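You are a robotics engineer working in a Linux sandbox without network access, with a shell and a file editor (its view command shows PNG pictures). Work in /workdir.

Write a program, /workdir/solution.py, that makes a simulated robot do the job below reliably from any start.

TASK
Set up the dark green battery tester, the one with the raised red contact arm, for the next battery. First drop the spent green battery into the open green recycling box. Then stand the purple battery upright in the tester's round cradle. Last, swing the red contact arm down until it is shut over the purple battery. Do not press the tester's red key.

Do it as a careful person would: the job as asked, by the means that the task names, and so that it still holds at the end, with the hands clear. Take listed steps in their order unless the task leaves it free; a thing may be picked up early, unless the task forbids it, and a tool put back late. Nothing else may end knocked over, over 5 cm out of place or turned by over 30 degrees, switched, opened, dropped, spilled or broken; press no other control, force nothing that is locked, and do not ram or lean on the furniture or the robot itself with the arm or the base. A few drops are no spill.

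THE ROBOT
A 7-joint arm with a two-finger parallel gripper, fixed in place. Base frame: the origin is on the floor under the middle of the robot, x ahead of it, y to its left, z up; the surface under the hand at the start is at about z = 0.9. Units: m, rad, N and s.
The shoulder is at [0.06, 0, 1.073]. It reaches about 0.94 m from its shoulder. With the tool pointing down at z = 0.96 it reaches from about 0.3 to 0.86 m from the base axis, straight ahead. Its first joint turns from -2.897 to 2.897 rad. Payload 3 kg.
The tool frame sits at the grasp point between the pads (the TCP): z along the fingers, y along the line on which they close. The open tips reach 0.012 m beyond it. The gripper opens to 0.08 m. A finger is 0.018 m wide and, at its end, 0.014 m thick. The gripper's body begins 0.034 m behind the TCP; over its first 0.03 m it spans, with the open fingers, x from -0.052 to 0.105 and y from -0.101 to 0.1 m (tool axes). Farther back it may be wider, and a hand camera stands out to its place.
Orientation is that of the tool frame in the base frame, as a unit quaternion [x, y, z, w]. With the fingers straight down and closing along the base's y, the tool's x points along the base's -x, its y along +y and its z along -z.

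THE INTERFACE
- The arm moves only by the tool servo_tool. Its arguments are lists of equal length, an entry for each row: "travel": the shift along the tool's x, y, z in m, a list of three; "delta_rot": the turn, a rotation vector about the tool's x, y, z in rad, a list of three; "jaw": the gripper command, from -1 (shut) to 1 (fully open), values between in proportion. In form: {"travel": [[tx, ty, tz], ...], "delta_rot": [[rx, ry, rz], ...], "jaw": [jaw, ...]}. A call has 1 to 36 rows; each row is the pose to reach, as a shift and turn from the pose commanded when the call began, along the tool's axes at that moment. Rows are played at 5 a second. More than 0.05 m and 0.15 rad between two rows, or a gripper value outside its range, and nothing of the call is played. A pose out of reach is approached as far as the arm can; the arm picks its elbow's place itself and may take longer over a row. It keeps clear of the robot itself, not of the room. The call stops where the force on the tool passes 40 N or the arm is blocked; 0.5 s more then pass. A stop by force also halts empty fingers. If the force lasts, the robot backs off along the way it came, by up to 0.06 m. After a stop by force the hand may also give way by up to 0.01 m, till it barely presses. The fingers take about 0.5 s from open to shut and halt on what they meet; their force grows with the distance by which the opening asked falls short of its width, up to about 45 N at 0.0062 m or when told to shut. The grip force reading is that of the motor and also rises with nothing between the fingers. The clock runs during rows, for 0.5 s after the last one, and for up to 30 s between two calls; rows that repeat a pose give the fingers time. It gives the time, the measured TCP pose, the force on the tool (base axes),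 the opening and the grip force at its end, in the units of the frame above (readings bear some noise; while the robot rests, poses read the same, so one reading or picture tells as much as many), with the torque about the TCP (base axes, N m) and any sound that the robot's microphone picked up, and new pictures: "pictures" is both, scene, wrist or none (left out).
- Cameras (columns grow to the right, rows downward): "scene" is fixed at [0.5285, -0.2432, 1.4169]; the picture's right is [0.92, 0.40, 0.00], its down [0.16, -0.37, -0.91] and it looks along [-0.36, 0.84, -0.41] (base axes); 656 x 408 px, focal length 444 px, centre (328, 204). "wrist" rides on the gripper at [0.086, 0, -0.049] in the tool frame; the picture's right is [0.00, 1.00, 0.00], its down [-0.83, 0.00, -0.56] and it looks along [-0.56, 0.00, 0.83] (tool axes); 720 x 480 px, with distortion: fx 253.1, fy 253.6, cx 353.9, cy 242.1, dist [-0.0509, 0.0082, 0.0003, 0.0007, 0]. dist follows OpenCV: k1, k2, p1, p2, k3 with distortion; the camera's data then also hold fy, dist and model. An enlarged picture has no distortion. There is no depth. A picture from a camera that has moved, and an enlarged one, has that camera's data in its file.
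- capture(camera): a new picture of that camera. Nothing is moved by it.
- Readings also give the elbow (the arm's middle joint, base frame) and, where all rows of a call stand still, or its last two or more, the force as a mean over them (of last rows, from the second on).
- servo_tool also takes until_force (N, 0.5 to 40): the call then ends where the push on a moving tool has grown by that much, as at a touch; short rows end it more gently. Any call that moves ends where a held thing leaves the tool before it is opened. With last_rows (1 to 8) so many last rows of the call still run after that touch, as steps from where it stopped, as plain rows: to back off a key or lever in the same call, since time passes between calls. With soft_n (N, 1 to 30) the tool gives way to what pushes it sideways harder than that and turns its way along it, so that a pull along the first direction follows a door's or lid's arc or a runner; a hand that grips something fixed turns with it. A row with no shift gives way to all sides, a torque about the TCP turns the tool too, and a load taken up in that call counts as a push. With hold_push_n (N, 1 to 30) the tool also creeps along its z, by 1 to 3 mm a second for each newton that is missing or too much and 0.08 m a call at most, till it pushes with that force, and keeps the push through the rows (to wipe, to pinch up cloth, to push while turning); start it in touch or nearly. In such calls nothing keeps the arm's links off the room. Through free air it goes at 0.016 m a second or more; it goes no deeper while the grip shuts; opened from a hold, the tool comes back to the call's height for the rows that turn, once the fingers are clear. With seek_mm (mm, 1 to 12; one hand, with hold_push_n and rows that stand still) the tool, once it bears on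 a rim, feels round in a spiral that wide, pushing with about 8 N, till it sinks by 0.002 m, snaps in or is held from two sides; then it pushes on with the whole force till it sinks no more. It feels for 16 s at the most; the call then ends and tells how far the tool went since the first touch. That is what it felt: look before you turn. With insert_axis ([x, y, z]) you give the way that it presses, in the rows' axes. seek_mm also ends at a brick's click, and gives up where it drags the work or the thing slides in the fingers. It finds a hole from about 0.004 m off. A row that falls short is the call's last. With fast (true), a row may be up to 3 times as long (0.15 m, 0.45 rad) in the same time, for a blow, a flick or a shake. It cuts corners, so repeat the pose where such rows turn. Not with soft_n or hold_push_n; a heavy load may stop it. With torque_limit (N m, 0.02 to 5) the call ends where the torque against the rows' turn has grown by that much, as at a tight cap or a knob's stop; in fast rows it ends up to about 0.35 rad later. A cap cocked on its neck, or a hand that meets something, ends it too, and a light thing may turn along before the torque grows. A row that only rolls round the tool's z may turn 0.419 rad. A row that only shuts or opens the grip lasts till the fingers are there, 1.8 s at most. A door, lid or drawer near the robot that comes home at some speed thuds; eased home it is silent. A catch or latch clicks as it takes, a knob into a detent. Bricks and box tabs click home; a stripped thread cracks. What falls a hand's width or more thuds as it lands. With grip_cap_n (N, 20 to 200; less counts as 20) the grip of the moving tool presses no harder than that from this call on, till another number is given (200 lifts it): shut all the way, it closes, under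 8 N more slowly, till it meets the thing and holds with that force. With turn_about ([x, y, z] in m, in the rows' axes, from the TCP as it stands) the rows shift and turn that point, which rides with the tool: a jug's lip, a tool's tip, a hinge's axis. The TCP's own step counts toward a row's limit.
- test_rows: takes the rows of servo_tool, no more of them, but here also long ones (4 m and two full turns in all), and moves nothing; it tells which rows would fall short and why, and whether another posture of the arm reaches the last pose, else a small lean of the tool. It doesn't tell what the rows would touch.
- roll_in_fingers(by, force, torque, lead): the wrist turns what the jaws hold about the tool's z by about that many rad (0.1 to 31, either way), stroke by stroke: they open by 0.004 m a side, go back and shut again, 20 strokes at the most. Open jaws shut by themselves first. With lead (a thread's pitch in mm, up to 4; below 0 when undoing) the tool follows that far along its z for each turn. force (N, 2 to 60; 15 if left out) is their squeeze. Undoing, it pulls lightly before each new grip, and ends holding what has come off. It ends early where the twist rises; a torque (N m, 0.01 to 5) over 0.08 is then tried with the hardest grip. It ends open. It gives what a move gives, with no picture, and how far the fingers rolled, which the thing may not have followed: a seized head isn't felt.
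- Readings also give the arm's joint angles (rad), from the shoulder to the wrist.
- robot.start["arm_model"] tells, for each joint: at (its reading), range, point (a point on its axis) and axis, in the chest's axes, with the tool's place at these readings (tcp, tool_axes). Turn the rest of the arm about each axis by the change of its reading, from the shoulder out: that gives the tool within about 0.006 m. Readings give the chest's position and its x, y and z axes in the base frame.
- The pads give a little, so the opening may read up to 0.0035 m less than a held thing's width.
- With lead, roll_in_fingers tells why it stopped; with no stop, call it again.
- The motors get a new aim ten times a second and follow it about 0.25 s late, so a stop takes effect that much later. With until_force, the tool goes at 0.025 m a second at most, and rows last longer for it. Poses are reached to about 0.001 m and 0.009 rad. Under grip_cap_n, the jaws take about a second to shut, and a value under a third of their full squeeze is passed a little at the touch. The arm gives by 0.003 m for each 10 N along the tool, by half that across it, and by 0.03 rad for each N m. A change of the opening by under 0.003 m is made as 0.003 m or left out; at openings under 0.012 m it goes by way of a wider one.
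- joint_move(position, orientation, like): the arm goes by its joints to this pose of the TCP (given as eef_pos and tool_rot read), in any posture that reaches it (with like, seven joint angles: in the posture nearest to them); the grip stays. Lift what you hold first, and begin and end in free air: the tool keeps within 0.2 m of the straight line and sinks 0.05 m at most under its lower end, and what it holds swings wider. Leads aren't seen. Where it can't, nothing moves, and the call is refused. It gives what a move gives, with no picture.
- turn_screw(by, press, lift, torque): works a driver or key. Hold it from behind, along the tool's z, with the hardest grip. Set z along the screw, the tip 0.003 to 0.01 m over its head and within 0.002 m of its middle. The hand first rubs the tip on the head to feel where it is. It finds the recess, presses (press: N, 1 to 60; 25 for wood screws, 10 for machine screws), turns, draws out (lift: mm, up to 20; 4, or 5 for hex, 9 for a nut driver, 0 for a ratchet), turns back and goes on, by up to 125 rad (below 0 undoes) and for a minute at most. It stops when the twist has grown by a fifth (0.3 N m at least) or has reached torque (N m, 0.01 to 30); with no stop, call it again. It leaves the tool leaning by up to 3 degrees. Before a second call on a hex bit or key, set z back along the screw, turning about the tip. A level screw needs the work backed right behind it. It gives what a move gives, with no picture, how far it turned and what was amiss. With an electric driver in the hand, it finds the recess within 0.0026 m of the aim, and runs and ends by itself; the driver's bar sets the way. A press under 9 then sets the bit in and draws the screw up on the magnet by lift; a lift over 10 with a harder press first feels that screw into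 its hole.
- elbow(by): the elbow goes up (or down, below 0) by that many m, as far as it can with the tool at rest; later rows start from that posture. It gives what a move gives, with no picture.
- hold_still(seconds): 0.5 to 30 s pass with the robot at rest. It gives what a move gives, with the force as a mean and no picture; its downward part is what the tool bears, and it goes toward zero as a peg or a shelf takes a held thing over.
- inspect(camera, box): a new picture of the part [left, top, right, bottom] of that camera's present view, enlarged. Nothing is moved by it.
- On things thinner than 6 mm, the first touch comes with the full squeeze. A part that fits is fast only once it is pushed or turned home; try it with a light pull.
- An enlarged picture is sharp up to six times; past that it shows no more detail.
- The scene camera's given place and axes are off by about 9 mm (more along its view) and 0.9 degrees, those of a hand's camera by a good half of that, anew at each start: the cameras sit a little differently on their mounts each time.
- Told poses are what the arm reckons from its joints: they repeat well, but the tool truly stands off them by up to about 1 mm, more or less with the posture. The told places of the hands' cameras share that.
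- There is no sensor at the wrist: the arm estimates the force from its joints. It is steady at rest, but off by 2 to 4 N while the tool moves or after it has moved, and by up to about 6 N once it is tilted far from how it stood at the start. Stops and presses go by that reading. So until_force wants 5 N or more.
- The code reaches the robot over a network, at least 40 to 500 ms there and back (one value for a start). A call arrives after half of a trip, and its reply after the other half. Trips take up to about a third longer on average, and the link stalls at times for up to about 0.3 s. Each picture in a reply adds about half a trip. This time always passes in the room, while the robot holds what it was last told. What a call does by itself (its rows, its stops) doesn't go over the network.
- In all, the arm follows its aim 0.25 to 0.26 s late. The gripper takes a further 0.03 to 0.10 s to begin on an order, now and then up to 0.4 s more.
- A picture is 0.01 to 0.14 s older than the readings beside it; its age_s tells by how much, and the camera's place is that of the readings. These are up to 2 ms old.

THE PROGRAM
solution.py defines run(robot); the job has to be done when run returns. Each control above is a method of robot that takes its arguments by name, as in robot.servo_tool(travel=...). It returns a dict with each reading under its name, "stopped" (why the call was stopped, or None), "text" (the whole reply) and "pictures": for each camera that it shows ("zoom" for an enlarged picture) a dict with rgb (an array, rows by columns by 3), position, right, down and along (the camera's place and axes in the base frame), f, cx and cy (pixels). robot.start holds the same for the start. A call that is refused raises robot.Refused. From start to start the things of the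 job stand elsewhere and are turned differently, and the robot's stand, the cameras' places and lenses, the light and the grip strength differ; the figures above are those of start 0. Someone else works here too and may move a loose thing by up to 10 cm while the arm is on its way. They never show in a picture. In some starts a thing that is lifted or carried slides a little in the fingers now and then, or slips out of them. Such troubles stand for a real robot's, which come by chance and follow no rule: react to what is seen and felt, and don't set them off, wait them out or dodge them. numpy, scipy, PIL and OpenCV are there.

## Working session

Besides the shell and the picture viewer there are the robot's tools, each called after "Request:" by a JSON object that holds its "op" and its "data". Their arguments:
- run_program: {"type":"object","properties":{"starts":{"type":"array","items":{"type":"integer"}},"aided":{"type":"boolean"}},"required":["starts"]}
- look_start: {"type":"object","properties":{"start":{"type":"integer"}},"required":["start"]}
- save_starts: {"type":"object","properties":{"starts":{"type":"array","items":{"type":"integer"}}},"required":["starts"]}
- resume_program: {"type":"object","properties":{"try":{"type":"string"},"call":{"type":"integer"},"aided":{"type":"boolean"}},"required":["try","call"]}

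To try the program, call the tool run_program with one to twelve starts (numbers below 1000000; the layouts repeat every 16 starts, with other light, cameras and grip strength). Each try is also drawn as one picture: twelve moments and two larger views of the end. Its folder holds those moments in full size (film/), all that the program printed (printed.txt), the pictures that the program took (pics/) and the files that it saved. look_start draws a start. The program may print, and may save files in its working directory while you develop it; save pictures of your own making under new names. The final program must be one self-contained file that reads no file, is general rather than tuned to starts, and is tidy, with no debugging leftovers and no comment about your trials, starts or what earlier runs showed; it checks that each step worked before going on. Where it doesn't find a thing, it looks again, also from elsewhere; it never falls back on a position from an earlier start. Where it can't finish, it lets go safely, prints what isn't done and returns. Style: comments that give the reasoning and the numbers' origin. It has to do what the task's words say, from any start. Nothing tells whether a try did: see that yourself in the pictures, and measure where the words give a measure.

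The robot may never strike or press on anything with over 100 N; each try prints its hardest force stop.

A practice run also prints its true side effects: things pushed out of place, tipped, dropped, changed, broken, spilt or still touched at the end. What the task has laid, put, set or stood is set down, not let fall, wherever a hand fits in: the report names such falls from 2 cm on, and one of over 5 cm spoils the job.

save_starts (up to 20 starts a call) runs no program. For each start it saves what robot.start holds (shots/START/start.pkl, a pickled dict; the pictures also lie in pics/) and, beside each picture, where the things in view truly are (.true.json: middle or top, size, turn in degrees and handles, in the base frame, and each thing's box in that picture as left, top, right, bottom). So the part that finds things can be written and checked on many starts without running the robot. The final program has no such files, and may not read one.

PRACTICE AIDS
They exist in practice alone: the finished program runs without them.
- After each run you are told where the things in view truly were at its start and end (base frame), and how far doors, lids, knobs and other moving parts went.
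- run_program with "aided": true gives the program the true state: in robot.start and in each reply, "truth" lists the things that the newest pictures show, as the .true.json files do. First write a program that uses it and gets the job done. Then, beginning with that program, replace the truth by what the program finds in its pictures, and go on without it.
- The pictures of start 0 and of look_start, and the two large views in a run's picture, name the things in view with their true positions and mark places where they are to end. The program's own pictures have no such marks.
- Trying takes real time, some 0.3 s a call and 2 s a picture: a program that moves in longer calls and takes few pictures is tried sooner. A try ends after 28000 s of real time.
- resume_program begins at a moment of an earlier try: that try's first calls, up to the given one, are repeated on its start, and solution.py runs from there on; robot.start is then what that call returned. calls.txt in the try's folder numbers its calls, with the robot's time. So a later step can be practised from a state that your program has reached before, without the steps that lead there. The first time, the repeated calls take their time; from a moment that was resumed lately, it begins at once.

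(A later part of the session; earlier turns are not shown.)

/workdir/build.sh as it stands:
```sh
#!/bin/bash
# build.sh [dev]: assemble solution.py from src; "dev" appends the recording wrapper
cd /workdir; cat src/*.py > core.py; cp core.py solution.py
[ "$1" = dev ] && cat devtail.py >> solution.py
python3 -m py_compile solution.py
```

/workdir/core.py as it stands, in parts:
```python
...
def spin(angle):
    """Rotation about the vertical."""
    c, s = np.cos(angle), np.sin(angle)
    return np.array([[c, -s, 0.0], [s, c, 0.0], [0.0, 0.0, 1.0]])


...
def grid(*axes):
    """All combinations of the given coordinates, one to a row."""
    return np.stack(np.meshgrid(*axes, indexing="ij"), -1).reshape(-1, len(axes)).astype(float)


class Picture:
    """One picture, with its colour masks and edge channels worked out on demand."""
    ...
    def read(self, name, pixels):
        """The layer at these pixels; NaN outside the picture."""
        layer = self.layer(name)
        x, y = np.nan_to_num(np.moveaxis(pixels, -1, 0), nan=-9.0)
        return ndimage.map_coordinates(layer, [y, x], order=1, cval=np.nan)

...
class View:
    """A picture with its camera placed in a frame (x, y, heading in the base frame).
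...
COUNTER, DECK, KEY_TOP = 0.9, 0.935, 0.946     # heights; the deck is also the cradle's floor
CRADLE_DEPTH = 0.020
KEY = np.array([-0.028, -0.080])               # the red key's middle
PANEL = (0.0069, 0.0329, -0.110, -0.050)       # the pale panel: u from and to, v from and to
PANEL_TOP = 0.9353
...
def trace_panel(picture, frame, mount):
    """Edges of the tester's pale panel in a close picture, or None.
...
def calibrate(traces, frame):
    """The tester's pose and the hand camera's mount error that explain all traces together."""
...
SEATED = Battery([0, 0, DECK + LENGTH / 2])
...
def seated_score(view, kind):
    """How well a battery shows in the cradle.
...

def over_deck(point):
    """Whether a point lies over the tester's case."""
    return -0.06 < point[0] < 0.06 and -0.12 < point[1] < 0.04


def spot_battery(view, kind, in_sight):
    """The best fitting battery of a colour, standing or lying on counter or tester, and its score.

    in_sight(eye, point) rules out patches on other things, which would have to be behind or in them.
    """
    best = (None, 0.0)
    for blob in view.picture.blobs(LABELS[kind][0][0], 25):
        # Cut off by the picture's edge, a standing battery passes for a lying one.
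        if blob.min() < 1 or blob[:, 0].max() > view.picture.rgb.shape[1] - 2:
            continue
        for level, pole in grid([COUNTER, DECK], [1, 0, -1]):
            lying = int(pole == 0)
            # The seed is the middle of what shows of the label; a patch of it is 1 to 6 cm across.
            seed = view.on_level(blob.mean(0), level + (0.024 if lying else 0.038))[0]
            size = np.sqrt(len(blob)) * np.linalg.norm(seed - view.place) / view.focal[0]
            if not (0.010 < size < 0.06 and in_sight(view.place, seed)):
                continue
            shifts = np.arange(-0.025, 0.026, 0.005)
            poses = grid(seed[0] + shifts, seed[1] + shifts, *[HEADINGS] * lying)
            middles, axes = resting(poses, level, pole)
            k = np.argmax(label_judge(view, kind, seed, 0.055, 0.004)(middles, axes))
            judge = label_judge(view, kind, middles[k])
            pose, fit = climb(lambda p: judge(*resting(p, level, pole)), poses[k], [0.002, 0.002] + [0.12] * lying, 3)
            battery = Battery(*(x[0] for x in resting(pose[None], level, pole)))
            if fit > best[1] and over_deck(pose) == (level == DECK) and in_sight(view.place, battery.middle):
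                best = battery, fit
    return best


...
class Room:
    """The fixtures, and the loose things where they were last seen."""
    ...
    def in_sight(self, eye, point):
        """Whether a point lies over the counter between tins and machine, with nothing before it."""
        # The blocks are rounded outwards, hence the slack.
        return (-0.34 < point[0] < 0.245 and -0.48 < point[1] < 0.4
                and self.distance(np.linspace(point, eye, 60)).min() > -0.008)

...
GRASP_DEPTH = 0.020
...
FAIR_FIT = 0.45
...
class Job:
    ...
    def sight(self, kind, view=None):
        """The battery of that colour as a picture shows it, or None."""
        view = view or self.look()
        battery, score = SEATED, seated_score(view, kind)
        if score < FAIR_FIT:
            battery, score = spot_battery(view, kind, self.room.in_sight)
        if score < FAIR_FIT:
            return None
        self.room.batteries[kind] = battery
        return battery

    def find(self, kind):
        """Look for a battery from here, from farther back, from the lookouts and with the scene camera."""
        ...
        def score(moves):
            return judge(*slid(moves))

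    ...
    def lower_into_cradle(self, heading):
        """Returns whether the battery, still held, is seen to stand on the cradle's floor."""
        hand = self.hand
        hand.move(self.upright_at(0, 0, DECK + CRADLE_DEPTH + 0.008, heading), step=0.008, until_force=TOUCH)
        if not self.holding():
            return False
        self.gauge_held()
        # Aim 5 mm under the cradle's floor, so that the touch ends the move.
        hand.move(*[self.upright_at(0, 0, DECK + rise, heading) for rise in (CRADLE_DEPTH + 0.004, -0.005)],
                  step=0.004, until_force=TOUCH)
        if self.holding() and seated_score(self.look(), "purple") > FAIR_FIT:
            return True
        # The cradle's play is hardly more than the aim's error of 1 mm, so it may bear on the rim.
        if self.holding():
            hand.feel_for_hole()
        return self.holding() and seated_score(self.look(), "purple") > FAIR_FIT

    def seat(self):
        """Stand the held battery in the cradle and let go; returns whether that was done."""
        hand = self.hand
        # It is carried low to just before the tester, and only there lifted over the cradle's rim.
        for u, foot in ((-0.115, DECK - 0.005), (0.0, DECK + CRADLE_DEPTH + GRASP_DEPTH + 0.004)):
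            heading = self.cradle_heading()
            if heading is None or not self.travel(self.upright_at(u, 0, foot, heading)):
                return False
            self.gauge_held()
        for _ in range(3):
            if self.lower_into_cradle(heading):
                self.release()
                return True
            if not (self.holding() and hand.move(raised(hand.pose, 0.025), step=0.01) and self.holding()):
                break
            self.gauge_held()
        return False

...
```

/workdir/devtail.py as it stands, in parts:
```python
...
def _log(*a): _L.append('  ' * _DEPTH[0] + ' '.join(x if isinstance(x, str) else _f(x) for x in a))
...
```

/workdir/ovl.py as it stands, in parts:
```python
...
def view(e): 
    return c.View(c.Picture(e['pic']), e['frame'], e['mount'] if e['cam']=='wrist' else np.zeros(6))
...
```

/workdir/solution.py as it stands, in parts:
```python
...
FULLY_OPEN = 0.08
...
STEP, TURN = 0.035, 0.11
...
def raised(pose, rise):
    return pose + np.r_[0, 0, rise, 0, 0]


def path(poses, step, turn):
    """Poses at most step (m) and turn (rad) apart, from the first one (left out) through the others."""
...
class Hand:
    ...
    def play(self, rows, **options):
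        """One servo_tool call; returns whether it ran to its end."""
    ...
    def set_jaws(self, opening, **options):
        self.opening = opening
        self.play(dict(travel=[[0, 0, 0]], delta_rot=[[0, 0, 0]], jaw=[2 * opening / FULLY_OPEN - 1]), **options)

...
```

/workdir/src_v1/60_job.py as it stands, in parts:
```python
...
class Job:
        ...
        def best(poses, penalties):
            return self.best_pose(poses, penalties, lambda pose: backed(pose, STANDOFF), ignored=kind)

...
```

View /workdir/runs/061_start5016/film.png

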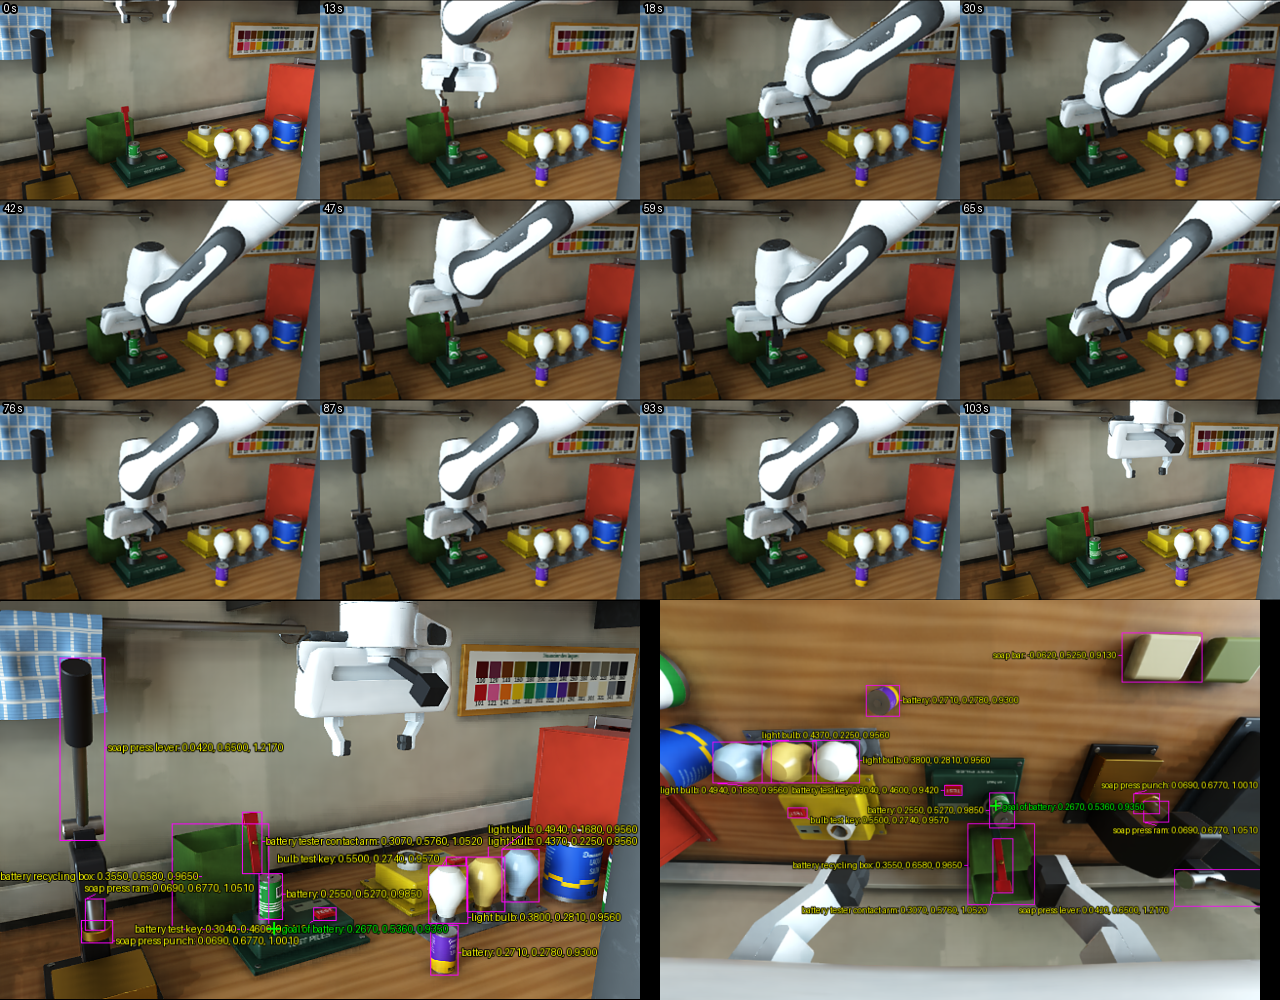

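```bash
cd /workdir && cp solution.py solution_v061.py; cp -r src src_v061; cat runs/061_start5016/calls.txt | tr '\n' ';' | cut -c1-2500; echo; ls runs/061_start5016 runs/061_start5016/pics; cat pics.py; cat devtail.py
```

```text
1 0.9 s servo_tool;2 1.6 s test_rows;3 3.8 s servo_tool;4 3.9 s capture;5 4.1 s test_rows;6 4.9 s servo_tool;7 5.0 s capture;8 6.2 s test_rows;9 8.2 s servo_tool;10 8.3 s capture;11 9.6 s test_rows;12 12.9 s servo_tool;13 13.0 s capture;14 14.4 s test_rows;15 16.6 s servo_tool;16 16.7 s capture;17 18.2 s test_rows;18 19.4 s servo_tool;19 19.5 s capture;20 19.7 s capture;21 20.4 s test_rows;22 21.4 s servo_tool;23 21.5 s test_rows;24 22.3 s servo_tool;25 22.4 s capture;26 25.3 s servo_tool;27 26.8 s servo_tool;28 28.4 s servo_tool;29 29.4 s servo_tool;30 30.4 s servo_tool;31 31.8 s servo_tool;32 31.9 s capture;33 32.9 s test_rows;34 33.7 s servo_tool;35 34.8 s test_rows;36 35.9 s servo_tool;37 36.0 s capture;38 38.9 s servo_tool;39 40.4 s servo_tool;40 42.0 s servo_tool;41 42.1 s test_rows;42 45.2 s test_rows;43 46.4 s servo_tool;44 47.4 s servo_tool;45 48.6 s servo_tool;46 50.0 s servo_tool;47 50.1 s capture;48 51.1 s test_rows;49 51.9 s servo_tool;50 53.1 s test_rows;51 54.5 s servo_tool;52 54.6 s capture;53 55.5 s test_rows;54 56.3 s servo_tool;55 57.5 s test_rows;56 58.8 s servo_tool;57 58.9 s capture;58 59.7 s test_rows;59 60.5 s servo_tool;60 61.8 s test_rows;61 63.4 s servo_tool;62 63.5 s capture;63 63.8 s capture;64 65.0 s test_rows;65 66.2 s servo_tool;66 66.3 s capture;67 67.0 s test_rows;68 67.8 s servo_tool;69 68.9 s test_rows;70 70.5 s servo_tool;71 70.6 s capture;72 76.1 s capture;73 81.7 s capture;74 87.4 s capture;75 92.8 s capture;76 94.1 s test_rows;77 95.1 s servo_tool;78 96.4 s test_rows;79 98.8 s servo_tool;80 98.9 s capture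;81 100.5 s test_rows;82 102.7 s servo_tool;

runs/061_start5016:
calls.txt
film
film.png
pics
printed.txt
solution.py

runs/061_start5016/pics:
000_scene.json
000_scene.png
000_wrist.json
000_wrist.png
004_wrist.json
004_wrist.png
007_wrist.json
007_wrist.png
011_wrist.json
011_wrist.png
015_wrist.json
015_wrist.png
018_wrist.json
018_wrist.png
022_wrist.json
022_wrist.png
023_wrist.json
023_wrist.png
028_wrist.json
028_wrist.png
037_wrist.json
037_wrist.png
043_wrist.json
043_wrist.png
055_wrist.json
055_wrist.png
061_wrist.json
061_wrist.png
067_wrist.json
067_wrist.png
072_wrist.json
072_wrist.png
073_wrist.json
073_wrist.png
077_wrist.json
077_wrist.png
083_wrist.json
083_wrist.png
084_wrist.json
084_wrist.png
086_wrist.json
086_wrist.png
088_wrist.json
088_wrist.png
090_wrist.json
090_wrist.png
097_wrist.json
097_wrist.png
import sys,pickle,cv2,numpy as np
# pics.py cols width run:idx,idx ...
cols,w=int(sys.argv[1]),int(sys.argv[2]); ims=[]
for a in sys.argv[3:]:
    run,idx=a.split(':'); L=pickle.load(open(f'runs/{run}/log.pkl','rb'))
    for k in idx.split(','):
        e=L[int(k)]; im=cv2.resize(e['pic']['rgb'][...,::-1],(w,w*2//3),interpolation=cv2.INTER_AREA)
        cv2.putText(im,f"{run[4:]}:{k}",(3,14),0,.45,(0,255,255)); ims.append(im)
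while len(ims)%cols: ims.append(ims[0]*0)
cv2.imwrite('v/a.png',np.vstack([np.hstack(ims[k:k+cols]) for k in range(0,len(ims),cols)]))


# ================= development recorder (not part of the final program)
import pickle as _pk, time as _time, traceback as _tb, sys as _sys
_L = []; _P = []; _J = [None]; _DEPTH = [0]
def _f(x):
    if isinstance(x, Battery): return 'B(%s ax %s)' % (_f(x.middle), _f(np.round(x.axis, 3)))
    if isinstance(x, np.ndarray): return '[' + ' '.join('%.4g' % round(float(v), 4) for v in x.ravel()[:10]) + ']'
    if isinstance(x, (float, np.floating)): return '%.4g' % round(float(x), 4)
    if isinstance(x, (tuple, list)): return '(' + ', '.join(_f(v) for v in x[:6]) + ')'
    if isinstance(x, (View, Picture, Job, Hand, dict)) or callable(x): return '.'
    return str(x)
def _log(*a): _L.append('  ' * _DEPTH[0] + ' '.join(x if isinstance(x, str) else _f(x) for x in a))
def _truth(T):
    h = _J[0].hand
    out = []
    for t in T or []:
        if t['name'] in ('battery', 'battery recycling box'): out.append('%s%s t%s' % (t['name'][-3:], _f(h.to_bench(np.array(t['centre']))), t.get('tilt')))
        if t['name'] == 'battery tester contact arm': out.append('arm %s' % t['now'])
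        if t['name'] == 'battery test key' and abs(t['now']) > 0.0003: out.append('KEY %s' % t['now'])
        if t['name'] == 'battery cradle': out.append('cr%s' % _f(h.to_bench(np.array(t['top']))[:2]))
    return '; '.join(out)
class _Proxy:
    def __init__(s, r): s._r = r; s.start = r.start; s.Refused = r.Refused; s.n = 0
    def resumed(s):
        s.start = dict(s.start); s.start['pictures'] = {c: s._r.capture(camera=c)['pictures'][c] for c in ('scene', 'wrist')}; return s
    def __getattr__(s, name):
        def call(**kw):
            s.n += 1
            r = getattr(s._r, name)(**kw)
            h = _J[0].hand
            if name == 'test_rows':
                if 'would fall short' in r['text']: _log('#%d' % s.n, 'test', r['text'][18:120])
            elif name in ('capture', 'inspect'):
                pic = list(r['pictures'].values())[0]
                _P.append(dict(pic=pic, pose=h.pose, frame=h.frame.copy(), mount=h.mount.copy(), truth=r.get('truth'), n=s.n, cam=kw['camera'],
                               held=_J[0].held and (_J[0].held.middle, _J[0].held.axis), box=_J[0].room.box, tag='#%d' % s.n))
                _log('#%d' % s.n, 'PIC', str(len(_P) - 1), kw['camera'], _truth(r.get('truth')))
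            else:
                old = h.state; h.state = r; p = h.pose; h.state = old
                heard = [l[:160] for l in r['text'].split('\n') if l.split(':')[0] not in ('clock','eef_pos','tool_rot','wrist_force','ft_torque','width','grip_force','joint angles','elbow','chest position','chest axes','mean force') and not l.startswith(('joints allow','stopped','truth'))]
                _log('#%d' % s.n, name[:5], 'r%d' % len(kw.get('jaw', [])), 't', r['clock'], p, 'F', np.round(spin(-h.frame[2]) @ r['wrist_force'], 1), 'w', r['width'], 'g', r['grip_force'], 'q', np.round(r['joint angles'], 1), 
                     ('STOP ' + r['stopped'][:70]) if r['stopped'] else '', ' '.join(heard))
            r.pop('truth', None)
            return r
        return call
def _wrap(owner, name, nest):
    fn = owner[name] if isinstance(owner, dict) else getattr(owner, name)
    def w(*a, **k):
        if nest: _log('>' + name, *[x for x in a if _f(x) != '.']); _DEPTH[0] += 1
        t = _time.process_time()
        try: r = fn(*a, **k)
        finally: _DEPTH[0] -= nest
        if not nest or r is not None: _log('=' + name, r, '(%.1fs)' % (_time.process_time() - t))
        return r
    if isinstance(owner, dict): owner[name] = w
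    else: setattr(owner, name, w)
for _n in ('spot_tester', 'spot_box', 'spot_battery', 'arm_angle', 'refine_purple', 'calibrate', 'box_contents', 'seated_score', 'purple_in_cradle'):
    if _n in globals(): _wrap(globals(), _n, 0)
for _n, _v in list(vars(Job).items()):
    if callable(_v) and _n not in ('__init__', 'look', 'over', 'upright_at', 'best_pose', 'holding', 'rests'): _wrap(Job, _n, 1)
_init = Job.__init__
def _init2(s, r): _J[0] = s; _init(s, r)
Job.__init__ = _init2
_run = run
def run(robot):
    try: _run(_Proxy(robot) if len(robot.start.get('pictures') or ()) == 2 else _Proxy(robot).resumed())
    except Exception: _log(_tb.format_exc()); print(_tb.format_exc()[-600:])
    finally:
        open('log.txt', 'w').write('\n'.join(_L) + '\n'); _pk.dump(_P, open('log.pkl', 'wb'))
```

```bash
cd /workdir && python3 - <<'EOF'
import cv2,numpy as np
ims=[]
for n in ('037','043','055','061','067','072','077','083','090'):
    im=cv2.resize(cv2.imread(f'runs/061_start5016/pics/{n}_wrist.png'),(432,288),interpolation=cv2.INTER_AREA); cv2.putText(im,n,(3,14),0,.5,(0,255,255)); ims.append(im)
cv2.imwrite('v/a.png',np.vstack([np.hstack(ims[k:k+3]) for k in (0,3,6)]))
EOF
./build.sh dev; cat runs/061_start5016/pics/055_wrist.json
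```

```text
{"position": [0.15, 0.4624, 1.1479], "right": [-0.6901, 0.7238, -0.0055], "down": [0.405, 0.3924, 0.8258], "along": [0.5998, 0.5677, -0.5639], "f": 253.1, "cx": 353.9, "cy": 242.1, "fy": 253.6, "dist": [-0.0509, 0.0082, 0.0003, 0.0007, 0], "model": "radial", "age_s": 0.025}
```

View /workdir/v/a.png

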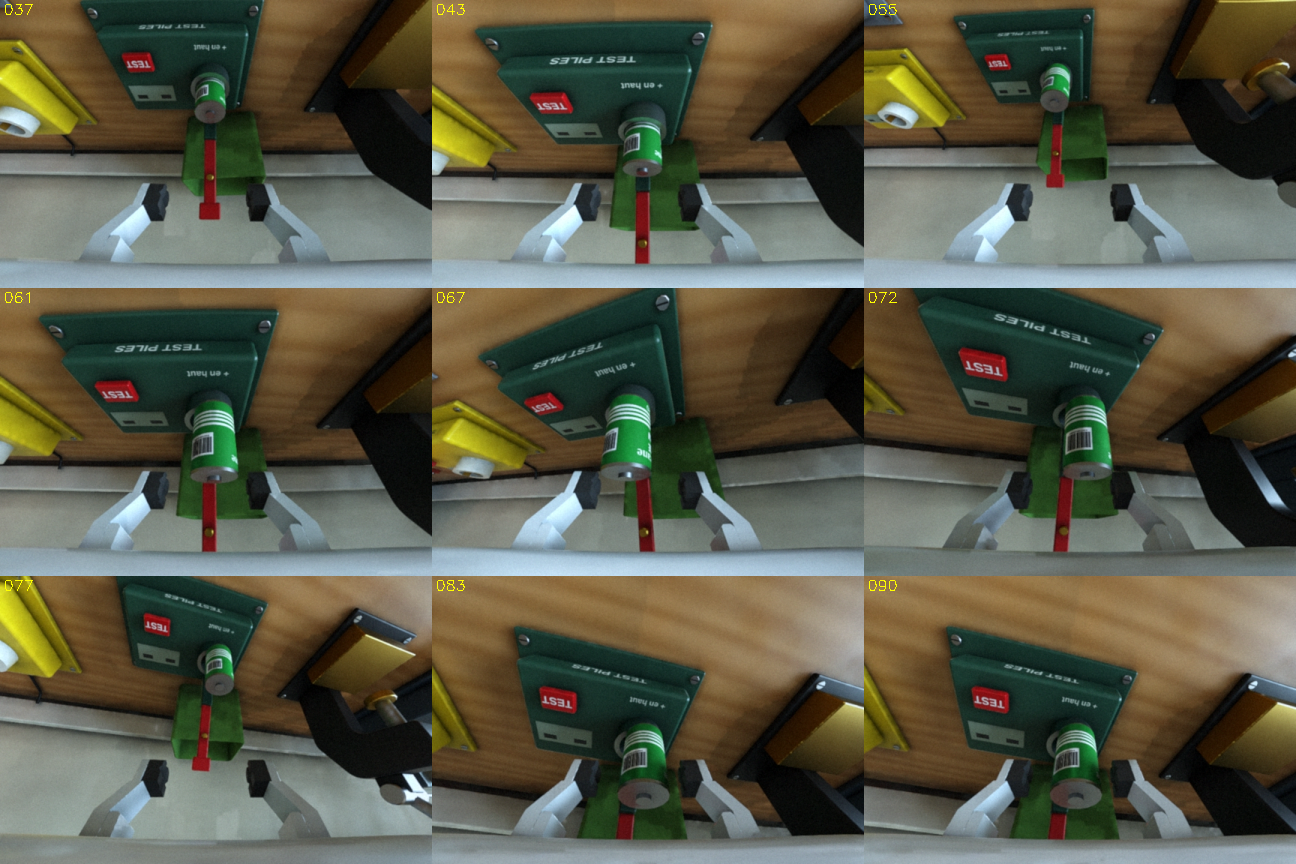

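Request:
{"op": "run_program", "data": {"starts": [5016], "aided": true}}

```text
start 5016: the program ran to its end; ended at 103 s after 82 calls; force stops 0; side effects: none; picture: runs/062_start5016/film.png
truly, at the start (base frame, m): battery middle [0.267, 0.536, 0.965], turned -135.0 degrees; battery recycling box middle [0.355, 0.658, 0.965], turned 142.0 degrees; battery middle [0.271, 0.278, 0.93], turned -39.0 degrees; battery cradle top [0.267, 0.536, 0.935], turned -45.0 degrees; battery tester contact arm middle [0.307, 0.576, 1.052], turned to 105.0 degrees (shut 0.0, open 105.0); soap press lever middle [0.042, 0.65, 1.217], turned to -0.0 degrees (shut 0.0, open 55.0); soap press ram middle [0.069, 0.677, 1.051], slid to 0.0 (shut 0.0, open 0.037); duster middle [0.207, 0.867, 1.309], its own corners [[0.125, 0.938, 1.238], [0.271, 0.789, 1.242], [0.284, 0.801, 1.24], [0.139, 0.95, 1.242]], 13% lying open; soap press punch middle [0.069, 0.677, 1.001], slid to -0.0 (shut 0.0, open 0.01); battery test key middle [0.304, 0.46, 0.942], slid to -0.0 (shut 0.0, open 0.003)
truly, at the end (base frame, m): battery recycling box middle [0.351, 0.656, 0.965], turned 142.0 degrees; battery middle [0.268, 0.535, 0.965], turned 52.0 degrees; battery cradle top [0.267, 0.536, 0.935], turned -45.0 degrees; battery tester contact arm middle [0.262, 0.531, 1.006], turned to 2.8 degrees (shut 0.0, open 105.0); battery test key middle [0.304, 0.46, 0.942], slid to -0.0 (shut 0.0, open 0.003); light bulb middle [0.38, 0.281, 0.956], turned -135.0 degrees; soap press lever middle [0.042, 0.65, 1.217], turned to -0.0 degrees (shut 0.0, open 55.0); light bulb middle [0.437, 0.225, 0.956], turned -135.0 degrees; soap press ram middle [0.069, 0.677, 1.051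], slid to 0.0 (shut 0.0, open 0.037); soap press punch middle [0.069, 0.677, 1.001], slid to -0.0 (shut 0.0, open 0.01); light bulb middle [0.494, 0.168, 0.956], turned -135.0 degrees; bulb test key middle [0.55, 0.274, 0.957], slid to -0.0 (shut 0.0, open 0.003); soap bar middle [-0.062, 0.525, 0.913], turned -45.0 degrees
truly, parts that move: battery tester contact arm turns from 0 (shut) to 105 (open) degrees: 105 at the start, 1.8 to 105 on the way, 2.8 at the end; soap press lever turns from 0 (shut) to 55 (open) degrees: -0 at the start, -0 to -0 on the way, -0 at the end; soap press ram slides from 0 (shut) to 37 (open) mm: 0 at the start, 0 to 0 on the way, 0 at the end; soap press punch slides from 0 (shut) to 10 (open) mm: -0 at the start, -0 to -0 on the way, -0 at the end; battery test key slides from 0 (shut) to 3 (open) mm: -0 at the start, -0 to -0 on the way, -0 at the end; bulb test key slides from 0 (shut) to 3 (open) mm: -0 at the start, -0 to -0 on the way, -0 at the end
Done.
```

```bash
cd /workdir && python3 - <<'EOF'
p='src/30_things.py'; s=open(p).read()
old=s[s.index('def over_deck(point):'):s.index('def spot_battery(')]
new='''def can_rest(point, level):
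    """Whether a battery can rest on a level with its middle over this point."""
    # On the deck it is either in the cradle or, by its radius and the wall's, well off it.
    off_cradle = np.hypot(*point[:2])
    if level == CRADLE_TOP:
        return off_cradle < 0.03
    over_deck = -0.06 < point[0] < 0.06 and -0.12 < point[1] < 0.04
    return over_deck == (level == DECK) and not 0.008 < off_cradle < 0.03


'''
s=s.replace(old,new)
s=s.replace("for level, pole in grid([COUNTER, DECK], [1, 0, -1]):","for level, pole in grid([COUNTER, DECK, CRADLE_TOP], [1, 0, -1]):")
s=s.replace("if fit > best[1] and over_deck(pose) == (level == DECK) and in_sight(view.place, battery.middle):","if fit > best[1] and can_rest(pose, level) and in_sight(view.place, battery.middle):")
s=s.replace("standing or lying on counter or tester, and its score.","standing or lying on counter, deck or cradle, and its score.")
open(p,'w').write(s)
p='src/20_tester.py'; s=open(p).read()
s=s.replace("CRADLE_DEPTH = 0.020\n","CRADLE_DEPTH = 0.020\nCRADLE_TOP = DECK + CRADLE_DEPTH\n")
open(p,'w').write(s)
p='src/60_job.py'; s=open(p).read()
s=s.replace("DECK + CRADLE_DEPTH + 0.008","CRADLE_TOP + 0.008").replace("DECK + CRADLE_DEPTH + GRASP_DEPTH + 0.004","CRADLE_TOP + GRASP_DEPTH + 0.004")
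open(p,'w').write(s)
EOF
./build.sh dev; grep -n "over_deck\|CRADLE_TOP" solution.py
cat > t_rim.py <<'EOF'
import json,glob,types,sys
from core import *
D='runs/061_start5016/pics/'
def load(n):
    d=json.load(open(D+n+'_wrist.json')); d['rgb']=cv2.imread(D+n+'_wrist.png')[...,::-1].copy()
    for k in ('position','right','down','along'): d[k]=np.array(d[k])
    return Picture(d)
frame,mount=np.array([.267,.536,.785]),np.zeros(6); T=[]
for n in ('007','011','015','018','022'):
    t=trace_panel(load(n),frame,mount)
    if t: T.append(t); frame,mount,e=calibrate(T,frame)
print(frame,mount,e,'true',spin(-frame[2])@(np.array([.255,.527,.985])-[*frame[:2],0]))
r=Room(None)
for f in sorted(glob.glob(D+'*_wrist.png')):
    n=f[-13:-10]; v=View(load(n),frame,mount); b,s=spot_battery(v,'green',r.in_sight)
    print(n,np.round(v.place,2),'seated %.2f'%seated_score(v,'green'),b and (np.round(b.middle,3),np.round(b.axis,1)),'%.2f'%s)
EOF
OMP_NUM_THREADS=1 python3 t_rim.py
```

```text
213:CRADLE_TOP = DECK + CRADLE_DEPTH
512:    if level == CRADLE_TOP:
514:    over_deck = -0.06 < point[0] < 0.06 and -0.12 < point[1] < 0.04
515:    return over_deck == (level == DECK) and not 0.008 < off_cradle < 0.03
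528:        for level, pole in grid([COUNTER, DECK, CRADLE_TOP], [1, 0, -1]):
1465:        hand.move(self.upright_at(0, 0, CRADLE_TOP + 0.008, heading), step=0.008, until_force=TOUCH)
1483:        for u, foot in ((-0.115, DECK - 0.005), (0.0, CRADLE_TOP + GRASP_DEPTH + 0.004)):
[0.26776799 0.53555271 0.78488889] [ 0.0019629   0.00589157 -0.0026241  -0.01210151  0.00361822  0.00380494] 0.21859204079010686 true [-0.01507753  0.00297297  0.985     ]
000 [-0.19  0.08  1.4 ] seated 0.69 (array([0.003, 0.001, 0.965]), array([0., 0., 1.])) 0.67
004 [-0.24 -0.07  1.27] seated 0.61 (array([0.002, 0.005, 0.965]), array([0., 0., 1.])) 0.62
007 [-0.25 -0.08  1.27] seated 0.62 (array([-0.014, -0.002,  0.985]), array([0., 0., 1.])) 0.63
011 [-0.12 -0.15  1.18] seated 0.64 (array([ 0.   , -0.001,  0.965]), array([0., 0., 1.])) 0.60
015 [-0.11  0.06  1.18] seated 0.76 (array([-0.01 ,  0.004,  0.985]), array([0., 0., 1.])) 0.73
018 [-0.17 -0.03  1.1 ] seated 0.72 (array([-0.024, -0.003,  0.985]), array([0., 0., 1.])) 0.70
022 [-0.12  0.    1.04] seated 0.82 (array([-0.001,  0.001,  0.965]), array([0., 0., 1.])) 0.76
023 [-0.12  0.    1.04] seated 0.82 (array([-0.001, -0.   ,  0.965]), array([0., 0., 1.])) 0.75
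028 [-0.12  0.    1.04] seated 0.80 (array([-0.001, -0.   ,  0.965]), array([0., 0., 1.])) 0.77
037 [-0.12  0.    1.11] seated 0.74 (array([-0.015, -0.   ,  0.985]), array([0., 0., 1.])) 0.74
043 [-0.12  0.    1.04] seated 0.82 (array([0.001, 0.002, 0.965]), array([0., 0., 1.])) 0.77
055 [-0.13  0.03  1.15] seated 0.52 (array([-0.014,  0.004,  0.985]), array([0., 0., 1.])) 0.80
061 [-0.12  0.    1.04] seated 0.00 (array([-0.015,  0.005,  0.985]), array([0., 0., 1.])) 0.82
067 [-0.11  0.04  1.04] seated 0.00 (array([-0.015,  0.004,  0.985]), array([0., 0., 1.])) 0.83
072 [-0.11 -0.03  1.04] seated 0.00 (array([-0.016,  0.002,  0.985]), array([0., 0., 1.])) 0.80
073 [-0.11 -0.03  1.04] seated 0.00 (array([-0.016,  0.002,  0.985]), array([0., 0., 1.])) 0.79
077 [-0.13 -0.04  1.14] seated 0.00 (array([-0.015,  0.003,  0.985]), array([0., 0., 1.])) 0.75
083 [-0.11 -0.02  1.06] seated 0.00 (array([-0.015,  0.001,  0.985]), array([0., 0., 1.])) 0.79
084 [-0.11 -0.02  1.06] seated 0.00 (array([-0.015,  0.002,  0.985]), array([0., 0., 1.])) 0.82
086 [-0.11 -0.02  1.06] seated 0.00 (array([-0.015,  0.002,  0.985]), array([0., 0., 1.])) 0.82
088 [-0.11 -0.02  1.06] seated 0.00 (array([-0.015,  0.002,  0.985]), array([0., 0., 1.])) 0.82
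090 [-0.11 -0.02  1.06] seated 0.00 (array([-0.015,  0.002,  0.985]), array([0., 0., 1.])) 0.81
097 [-0.1   0.06  1.01] seated 0.00 (array([-0.017,  0.003,  0.985]), array([0., 0., 1.])) 0.78
```

```bash
cd /workdir && python3 - <<'EOF'
p='src/60_job.py'; s=open(p).read()
old='''        battery, score = SEATED, seated_score(view, kind)
        if score < FAIR_FIT:
            battery, score = spot_battery(view, kind, self.room.in_sight)
        if score < FAIR_FIT:
            return None
'''
new='''        battery, score = spot_battery(view, kind, self.room.in_sight)
        # From some sides one on the cradle's rim passes for seated, but it fits far better as it stands.
        if seated_score(view, kind) > max(FAIR_FIT, score - 0.15):
            battery = SEATED
        elif score < FAIR_FIT:
            return None
'''
assert old in s
open(p,'w').write(s.replace(old,new))
EOF
./build.sh dev; cat src_v061/*.py > core_old.py
cat > t_sight.py <<'EOF'
import pickle,glob,sys,numpy as np
import core,core_old
from multiprocessing import Pool
def one(f):
    out=[]
    for k,e in enumerate(pickle.load(open(f,'rb'))):
        if k<5 or e['cam']!='wrist' or e['held']: continue
        for kind in ('green','purple'):
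            res=[]
            for m in (core_old,core):
                j=m.Job.__new__(m.Job); j.room=m.Room(None); j.room.box=e['box']
                b=j.sight(kind,m.View(m.Picture(e['pic']),e['frame'],e['mount']))
                res.append(None if b is None else 'SEATED' if b is m.SEATED else np.round(b.middle,3).tolist())
            out.append(res[0]==res[1])
            if res[0]!=res[1]:
                fr=e['frame']; T=[np.round(core.spin(-fr[2])@(np.array(t['centre'])-[*fr[:2],0]),3).tolist() for t in e['truth'] or [] if t['name']=='battery']
                print(f[5:-8],k,kind,res,T,flush=True)
    return out
if __name__=='__main__':
    R=sum(Pool(2).map(one,sorted(glob.glob('runs/049*/log.pkl')+glob.glob('runs/050*/log.pkl')+glob.glob('runs/030*/log.pkl')),1),[]); print(sum(R),len(R))
EOF
OMP_NUM_THREADS=1 timeout 570 python3 t_sight.py
```

```text
794 794
```

Request:
{"op": "resume_program", "data": {"try": "061_start5016", "call": 46, "aided": true}}

```text
start 5016: the program ran to its end; ended at 163 s after 91 calls; force stops 0; side effects: none; picture: runs/063_start5016/film.png
truly, at the start (base frame, m): battery middle [0.267, 0.536, 0.965], turned -135.0 degrees; battery recycling box middle [0.355, 0.658, 0.965], turned 142.0 degrees; battery middle [0.271, 0.278, 0.93], turned -39.0 degrees; battery cradle top [0.267, 0.536, 0.935], turned -45.0 degrees; battery tester contact arm middle [0.307, 0.576, 1.052], turned to 105.0 degrees (shut 0.0, open 105.0); soap press lever middle [0.042, 0.65, 1.217], turned to -0.0 degrees (shut 0.0, open 55.0); soap press ram middle [0.069, 0.677, 1.051], slid to 0.0 (shut 0.0, open 0.037); duster middle [0.207, 0.867, 1.309], its own corners [[0.125, 0.938, 1.238], [0.271, 0.789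, 1.242], [0.284, 0.801, 1.24], [0.139, 0.95, 1.242]], 13% lying open; soap press punch middle [0.069, 0.677, 1.001], slid to -0.0 (shut 0.0, open 0.01); battery test key middle [0.304, 0.46, 0.942], slid to -0.0 (shut 0.0, open 0.003)
truly, at the end (base frame, m): battery recycling box middle [0.353, 0.655, 0.965], turned 142.0 degrees; battery middle [0.267, 0.536, 0.965], turned 51.0 degrees; battery cradle top [0.267, 0.536, 0.935], turned -45.0 degrees; battery tester contact arm middle [0.262, 0.531, 1.006], turned to 2.8 degrees (shut 0.0, open 105.0); battery test key middle [0.304, 0.46, 0.942], slid to -0.0 (shut 0.0, open 0.003); light bulb middle [0.38, 0.281, 0.956], turned -135.0 degrees; soap press lever middle [0.042, 0.65, 1.217], turned to -0.0 degrees (shut 0.0, open 55.0); light bulb middle [0.437, 0.225, 0.956], turned -135.0 degrees; soap press ram middle [0.069, 0.677, 1.051], slid to 0.0 (shut 0.0, open 0.037); soap press punch middle [0.069, 0.677, 1.001], slid to -0.0 (shut 0.0, open 0.01); light bulb middle [0.494, 0.168, 0.956], turned -135.0 degrees; bulb test key middle [0.55, 0.274, 0.957], slid to -0.0 (shut 0.0, open 0.003); soap bar middle [-0.062, 0.525, 0.913], turned -45.0 degrees
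truly, parts that move: battery tester contact arm turns from 0 (shut) to 105 (open) degrees: 105 at the start, 1.9 to 105 on the way, 2.8 at the end; soap press lever turns from 0 (shut) to 55 (open) degrees: -0 at the start, -0 to -0 on the way, -0 at the end; soap press ram slides from 0 (shut) to 37 (open) mm: 0 at the start, 0 to 0 on the way, 0 at the end; soap press punch slides from 0 (shut) to 10 (open) mm: -0 at the start, -0 to -0 on the way, -0 at the end; battery test key slides from 0 (shut) to 3 (open) mm: -0 at the start, -0 to -0 on the way, -0 at the end; bulb test key slides from 0 (shut) to 3 (open) mm: -0 at the start, -0 to -0 on the way, -0 at the end
Done.
```

```bash
cd /workdir && grep -n "PIC\|>pick\|=pick\|STOP\|=sight" runs/063_start5016/log.txt | cut -c1-200 | head -40; grep -n "inject\|drop" devtail.py | head; ls
```

```text
11:  #4 PIC 0 wrist ery[-0.0057 0.0044 0.985] t0; box[0.1567 0.0261 0.965] t0; ery[-0.169 -0.187 0.93] t0; cr[0.0085 0.0003]; arm 105.0
16:  #7 PIC 1 wrist ery[0.0001 0.0081 0.985] t0; box[0.1627 0.0283 0.965] t0; ery[-0.1649 -0.1818 0.93] t0; cr[0.0142 0.0039]; arm 105.0
23:  #10 PIC 2 wrist ery[-0.0021 0.0089 0.985] t0; box[0.1607 0.0277 0.965] t0; ery[-0.1687 -0.1795 0.93] t0; cr[0.012 0.0046]; arm 105.0
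30:  #13 PIC 3 wrist ery[-0.0127 0.0037 0.985] t0; box[0.15 0.0232 0.965] t0; ery[-0.1785 -0.1855 0.93] t0; cr[0.0015 -0.0006]; arm 105.0
37:  #16 PIC 4 wrist ery[-0.014 0.0049 0.985] t0; box[0.1487 0.0245 0.965] t0; ery[-0.1796 -0.1845 0.93] t0; cr[0.0002 0.0006]; arm 105.0
44:  #19 PIC 5 wrist ery[-0.0141 0.0049 0.985] t0; box[0.1486 0.0243 0.965] t0; ery[-0.1799 -0.1843 0.93] t0; cr[0 0.0006]; arm 105.0
50:      #20 PIC 6 wrist ery[-0.014 0.005 0.985] t0; box[0.1487 0.0243 0.965] t0; ery[-0.18 -0.184 0.93] t0; cr[0.0002 0.0007]; arm 105.0
53:    =sight B([-0.0154 0.0044 0.985] ax [0 0 1]) (0.2s)
55:  >pick green B([-0.0154 0.0044 0.985] ax [0 0 1])
64:        #25 PIC 7 wrist ery[-0.014 0.005 0.985] t0; box[0.1487 0.0243 0.965] t0; ery[-0.18 -0.184 0.93] t0; cr[0.0002 0.0007]; arm 105.0
68:      =sight B([-0.0152 0.005 0.985] ax [0 0 1]) (0.5s)
73:  =pick True (1.1s)
79:      #32 PIC 8 wrist ery[0.1402 0.0116 1.095] t8; box[0.1487 0.0243 0.965] t0; ery[-0.18 -0.184 0.93] t0; cr[0.0002 0.0007]; arm 105.0
81:      #33 PIC 9 wrist ery[0.1402 0.0116 1.095] t8; box[0.1487 0.0243 0.965] t0; ery[-0.18 -0.184 0.93] t0; cr[0.0002 0.0007]; arm 105.0
86:      #37 PIC 10 wrist ery[0.1551 0.0222 1.095] t9; box[0.1487 0.0243 0.965] t0; ery[-0.18 -0.184 0.93] t0; cr[0.0002 0.0007]; arm 105.0
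97:    #44 PIC 11 wrist ery[0.1247 0.0229 0.938] t38; box[0.1452 0.0236 0.965] t0; ery[-0.18 -0.184 0.93] t0; cr[0.0002 0.0007]; arm 105.0
102:  >pick purple B([-0.1766 -0.184 0.93] ax [0 0 1])
111:        #49 PIC 12 wrist ery[0.1247 0.0229 0.938] t38; box[0.1452 0.0236 0.965] t0; ery[-0.18 -0.184 0.93] t0; cr[0.0002 0.0007]; arm 105.0
114:      =sight B([-0.1813 -0.1841 0.93] ax [0 0 1]) (0.2s)
122:        #54 PIC 13 wrist ery[0.1247 0.0229 0.938] t38; box[0.1452 0.0236 0.965] t0; ery[-0.18 -0.184 0.93] t0; cr[0.0002 0.0007]; arm 105.0
125:      =sight B([-0.1816 -0.1839 0.93] ax [0 0 1]) (0.2s)
130:  =pick True (7.3s)
138:      #61 PIC 14 wrist ery[0.1247 0.0229 0.938] t38; box[0.1452 0.0236 0.965] t0; ery[-0.1144 -0.0004 0.959] t0; cr[0.0002 0.0007]; arm 105.0
146:      #65 PIC 15 wrist ery[0.1247 0.0229 0.938] t38; box[0.1452 0.0236 0.965] t0; ery[0.0001 -0.0007 1.009] t0; cr[0.0002 0.0007]; arm 105.0
151:        #67 PIC 16 wrist ery[0.1247 0.0229 0.938] t38; box[0.1452 0.0236 0.965] t0; ery[0.0009 -0 0.993] t0; cr[0.0002 0.0007]; arm 105.0
153:      #68 servo r9 t 132.5 [-0.0011 -0.0004 0.9946 0.0058 0.4029] F [-2.3 -0.7 -0.1] w 0.0327 g 34.6 q [0.9 0.1 0.3 2.3 -0.4 0.4 0.8] STOP stopped in row 4: the force on the tool changed by as muc
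154:      #69 PIC 17 wrist ery[0.1247 0.0229 0.938] t38; box[0.1452 0.0236 0.965] t0; ery[-0.0013 -0.0007 0.985] t0; cr[0.0002 0.0007]; arm 105.0
156:      #70 servo r1 t 137 [-0.0003 0.0004 0.9745 0.009 0.4014] F [-2.1 2.1 0.2] w 0.0327 g 34.4 q [0.9 0.1 0.3 2.3 -0.5 0.4 0.8] STOP stopped in row 1: it sank and bears again, or is held from two 
157:      #71 PIC 18 wrist ery[0.1247 0.0229 0.938] t38; box[0.1452 0.0236 0.965] t0; ery[0.0002 0.0007 0.965] t0; cr[0.0002 0.0007]; arm 105.0
166:      #74 PIC 19 wrist ery[0.1247 0.0229 0.938] t38; box[0.1452 0.0236 0.965] t0; ery[0.0002 0.0007 0.965] t0; cr[0.0002 0.0007]; arm 105.0
169:    =sight B([0 0 0.965] ax [0 0 1]) (0.2s)
187:  #87 PIC 20 wrist ery[0.1247 0.0229 0.938] t38; box[0.1452 0.0236 0.965] t0; ery[0.0002 0.0007 0.965] t0; cr[0.0002 0.0007]; arm 2.8
__pycache__
aided1.py
bat.pkl
boxset.pkl
build.sh
core.py
core_old.py
crops.py
devtail.py
fk.py
greenset.pkl
hsv.pkl
inj.sh
inject.py
inject_old.py
inject_tight.py
injt.sh
lay.py
lib0.py
mont.py
ov.py
ovb.py
ovl.py
pics
pics.py
post.py
probe_find.py
rect.py
runs
s2.sh
sh.sh
sheet.py
shots
solution.py
solution_v061.py
src
src_before_box
src_v061
src_v1
src_v2
src_v3
st.py
start0
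summ.py
t_1226.py
t_band.py
t_bat.py
t_bend.py
t_box.py
t_box2.py
t_box3.py
t_box4.py
t_cal.py
t_drag.py
t_drops.py
t_fa.py
t_first.py
t_fp.py
t_g2.py
t_g3.py
t_g3x.py
t_g4.py
t_g5.py
t_gauge.py
t_green.py
t_hook.py
t_hook2.py
t_hsv.py
t_lab.py
t_map.py
t_ov.py
t_pocket.py
t_pocket2.py
t_q7.py
t_rim.py
t_room.py
t_room2.py
t_room3.py
t_room4.py
t_route.py
t_s.py
t_s2.py
t_s3.py
t_s4.py
t_seated.py
t_sight.py
t_spot.py
t_start.py
t_things.py
tab.py
v
```

```bash
cd /workdir && cat inject.py inj.sh; cat summ.py; cat t_drops.py | head -40
```

```text
# ---- injected drops along the real carry paths (development only)
import os as _os
_rng = np.random.default_rng(int.from_bytes(_os.urandom(4), 'little'))
_budget = dict(green=GREEN_DROPS, purple=PURPLE_DROPS)
_move = Hand.move
def _move2(h, *poses, step=STEP, **options):
    j = _J[0]
    if j.held is not None and h.opening == 0 and _budget[j.kind] > 0 and not options and step == STEP:
        rows = path([h.pose, *poses], step, TURN)
        far = np.linalg.norm(rows[-1, :2] - h.pose[:2]) > .08
        risky = np.flatnonzero((rows[:, 0] > -.08) & (rows[:, 2] > .99)) if j.kind == 'green' or np.linalg.norm(rows[-1, :2]) < .03 else []
        if far and len(risky):
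            _budget[j.kind] -= 1
            k = _rng.choice(risky); rows = rows[:k + 2][:36]; r = h.rows(rows)
            r['jaw'] = [-1.0] * len(rows); n = min(3, len(rows)); r['jaw'][-n:] = [2 * (h.state['width'] + .005) / FULLY_OPEN - 1] * n
            _log('INJECT', j.kind, rows[-1])
            h.play(r); h.set_jaws(0.0)
            return False
    return _move(h, *poses, step=step, **options)
Hand.move = _move2
#!/bin/bash
./build.sh dev; sed "s/GREEN_DROPS/$1/; s/PURPLE_DROPS/$2/" inject.py >> solution.py
import sys,re,glob
for run in sorted(glob.glob(f'runs/{sys.argv[1]}_start*'),key=lambda r:int(r.split('start')[1])):
    L=open(run+'/log.txt').read().split('\n'); ev=[]
    for l in L:
        s=l.strip()
        if 'STOP' in s and not 'changed by as much' in s: ev.append('STOP@'+re.search(r'#\d+',s)[0]+re.search(r'\[.*?\]',s)[0]+s.split('STOP')[1][16:50])
        elif s.startswith('>pick'): ev.append(s[1:].replace(' ax [0 0 1]',''))
        elif s.startswith(('>put_down','>let_go','>swing')): ev.append(s[1:].split()[0])
        elif s.startswith(('=travel False','=pick False','=seat ','=drop_into_box','=gauge_held False','=plan_grasp None')): ev.append(' '.join(s[1:].split()[:2]))
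        elif s.startswith(('=box_contents','=arm_angle','=purple_in')): ev.append(s[1:].rsplit('(',1)[0])
        elif s.startswith('INJECT'): ev.append('INJ')
        elif 'KEY' in s: ev.append('KEY')
        elif 'Error' in s: ev.append(s)
    print(run[5:],'|',' > '.join(ev),'|',open(run+'/printed.txt').read().strip()[-110:].split('\n')[-1])
import re,glob,os
for run in sorted(glob.glob('runs/0*_start*')):
    if not os.path.exists(run+'/log.txt'): continue
    L=[l.strip() for l in open(run+'/log.txt')]
    end=open(run+'/printed.txt').read().strip().split('\n')
    kind=None; pend=None; out=[]
    for l in L:
        if l.startswith('>pick'):
            kind=l.split()[1]
            if pend: out.append(pend+' -> '+l[6:]); pend=None
        if l.startswith('INJECT'): pend='INJ '+kind
        elif 'held thing left' in l and not pend: pend='NAT %s %s'%(kind,re.search(r'\[.*?\]',l)[0])
    if pend: out.append(pend+' -> none')
    g=[o for o in out if 'green' in o.split('->')[0]]
    if g: print(run[5:], ' | '.join(g)[:330], '||', end[0][:60])
```

```bash
cd /workdir && cat > inject_near.py <<'EOF'

# ---- injected drops right by the cradle (development only)
import os as _os
_rng = np.random.default_rng(int.from_bytes(_os.urandom(4), 'little'))
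_budget = dict(green=1, purple=2)
def _drop(j):
    h = j.hand; _budget[j.kind] -= 1
    r, a = _rng.uniform(.003, .032), _rng.uniform(.35 * np.pi, 1.65 * np.pi)
    goal = h.pose + np.r_[r * np.cos(a), r * np.sin(a), _rng.uniform(-.015, .025), 0, _rng.uniform(-.1, .05)]
    rows = h.rows(path([h.pose, goal, goal], .012, TURN)); rows['jaw'][-1] = 2 * (h.state['width'] + .005) / FULLY_OPEN - 1
    _log('INJECT', j.kind, goal)
    h.play(rows); h.play(h.rows(raised(goal, .03)[None]) | dict(jaw=rows['jaw'][-1:])); h.set_jaws(0.0)
    return False
_pick, _lower = Job.pick, Job.lower_into_cradle
def _pick2(j, kind, b):
    ok = _pick(j, kind, b)
    return _drop(j) if ok and kind == 'green' and _budget[kind] > 0 else ok
def _lower2(j, heading):
    return _drop(j) if _budget['purple'] > 0 else _lower(j, heading)
Job.pick, Job.lower_into_cradle = _pick2, _lower2
EOF
cat > t_near.py <<'EOF'
import re,glob,sys
for run in sorted(glob.glob(f'runs/{sys.argv[1]}_start*')):
    L=[l.strip() for l in open(run+'/log.txt')]; out=[]; pend=None; n=0
    for l in L:
        if l.startswith('INJECT'): pend=l.split()[1][0]; n=0
        elif pend and ' PIC ' in l:
            m=re.findall(r'ery(\[.*?\]) t(\w+)',l); out.append('\n    '+pend+':'+' '.join('%s t%s'%x for x in m if abs(float(x[0][1:].split()[0]))<.1 or len(m)<2)); pend=None
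        elif l.startswith('=pick'): out.append(l.split()[1][0])
        elif 'KEY' in l: out.append('KEY')
    print(run[5:],' '.join(out),'||',open(run+'/printed.txt').read().strip().split('\n')[0][:70])
EOF
./build.sh dev; cat inject_near.py >> solution.py
```

```text
(no output)
```

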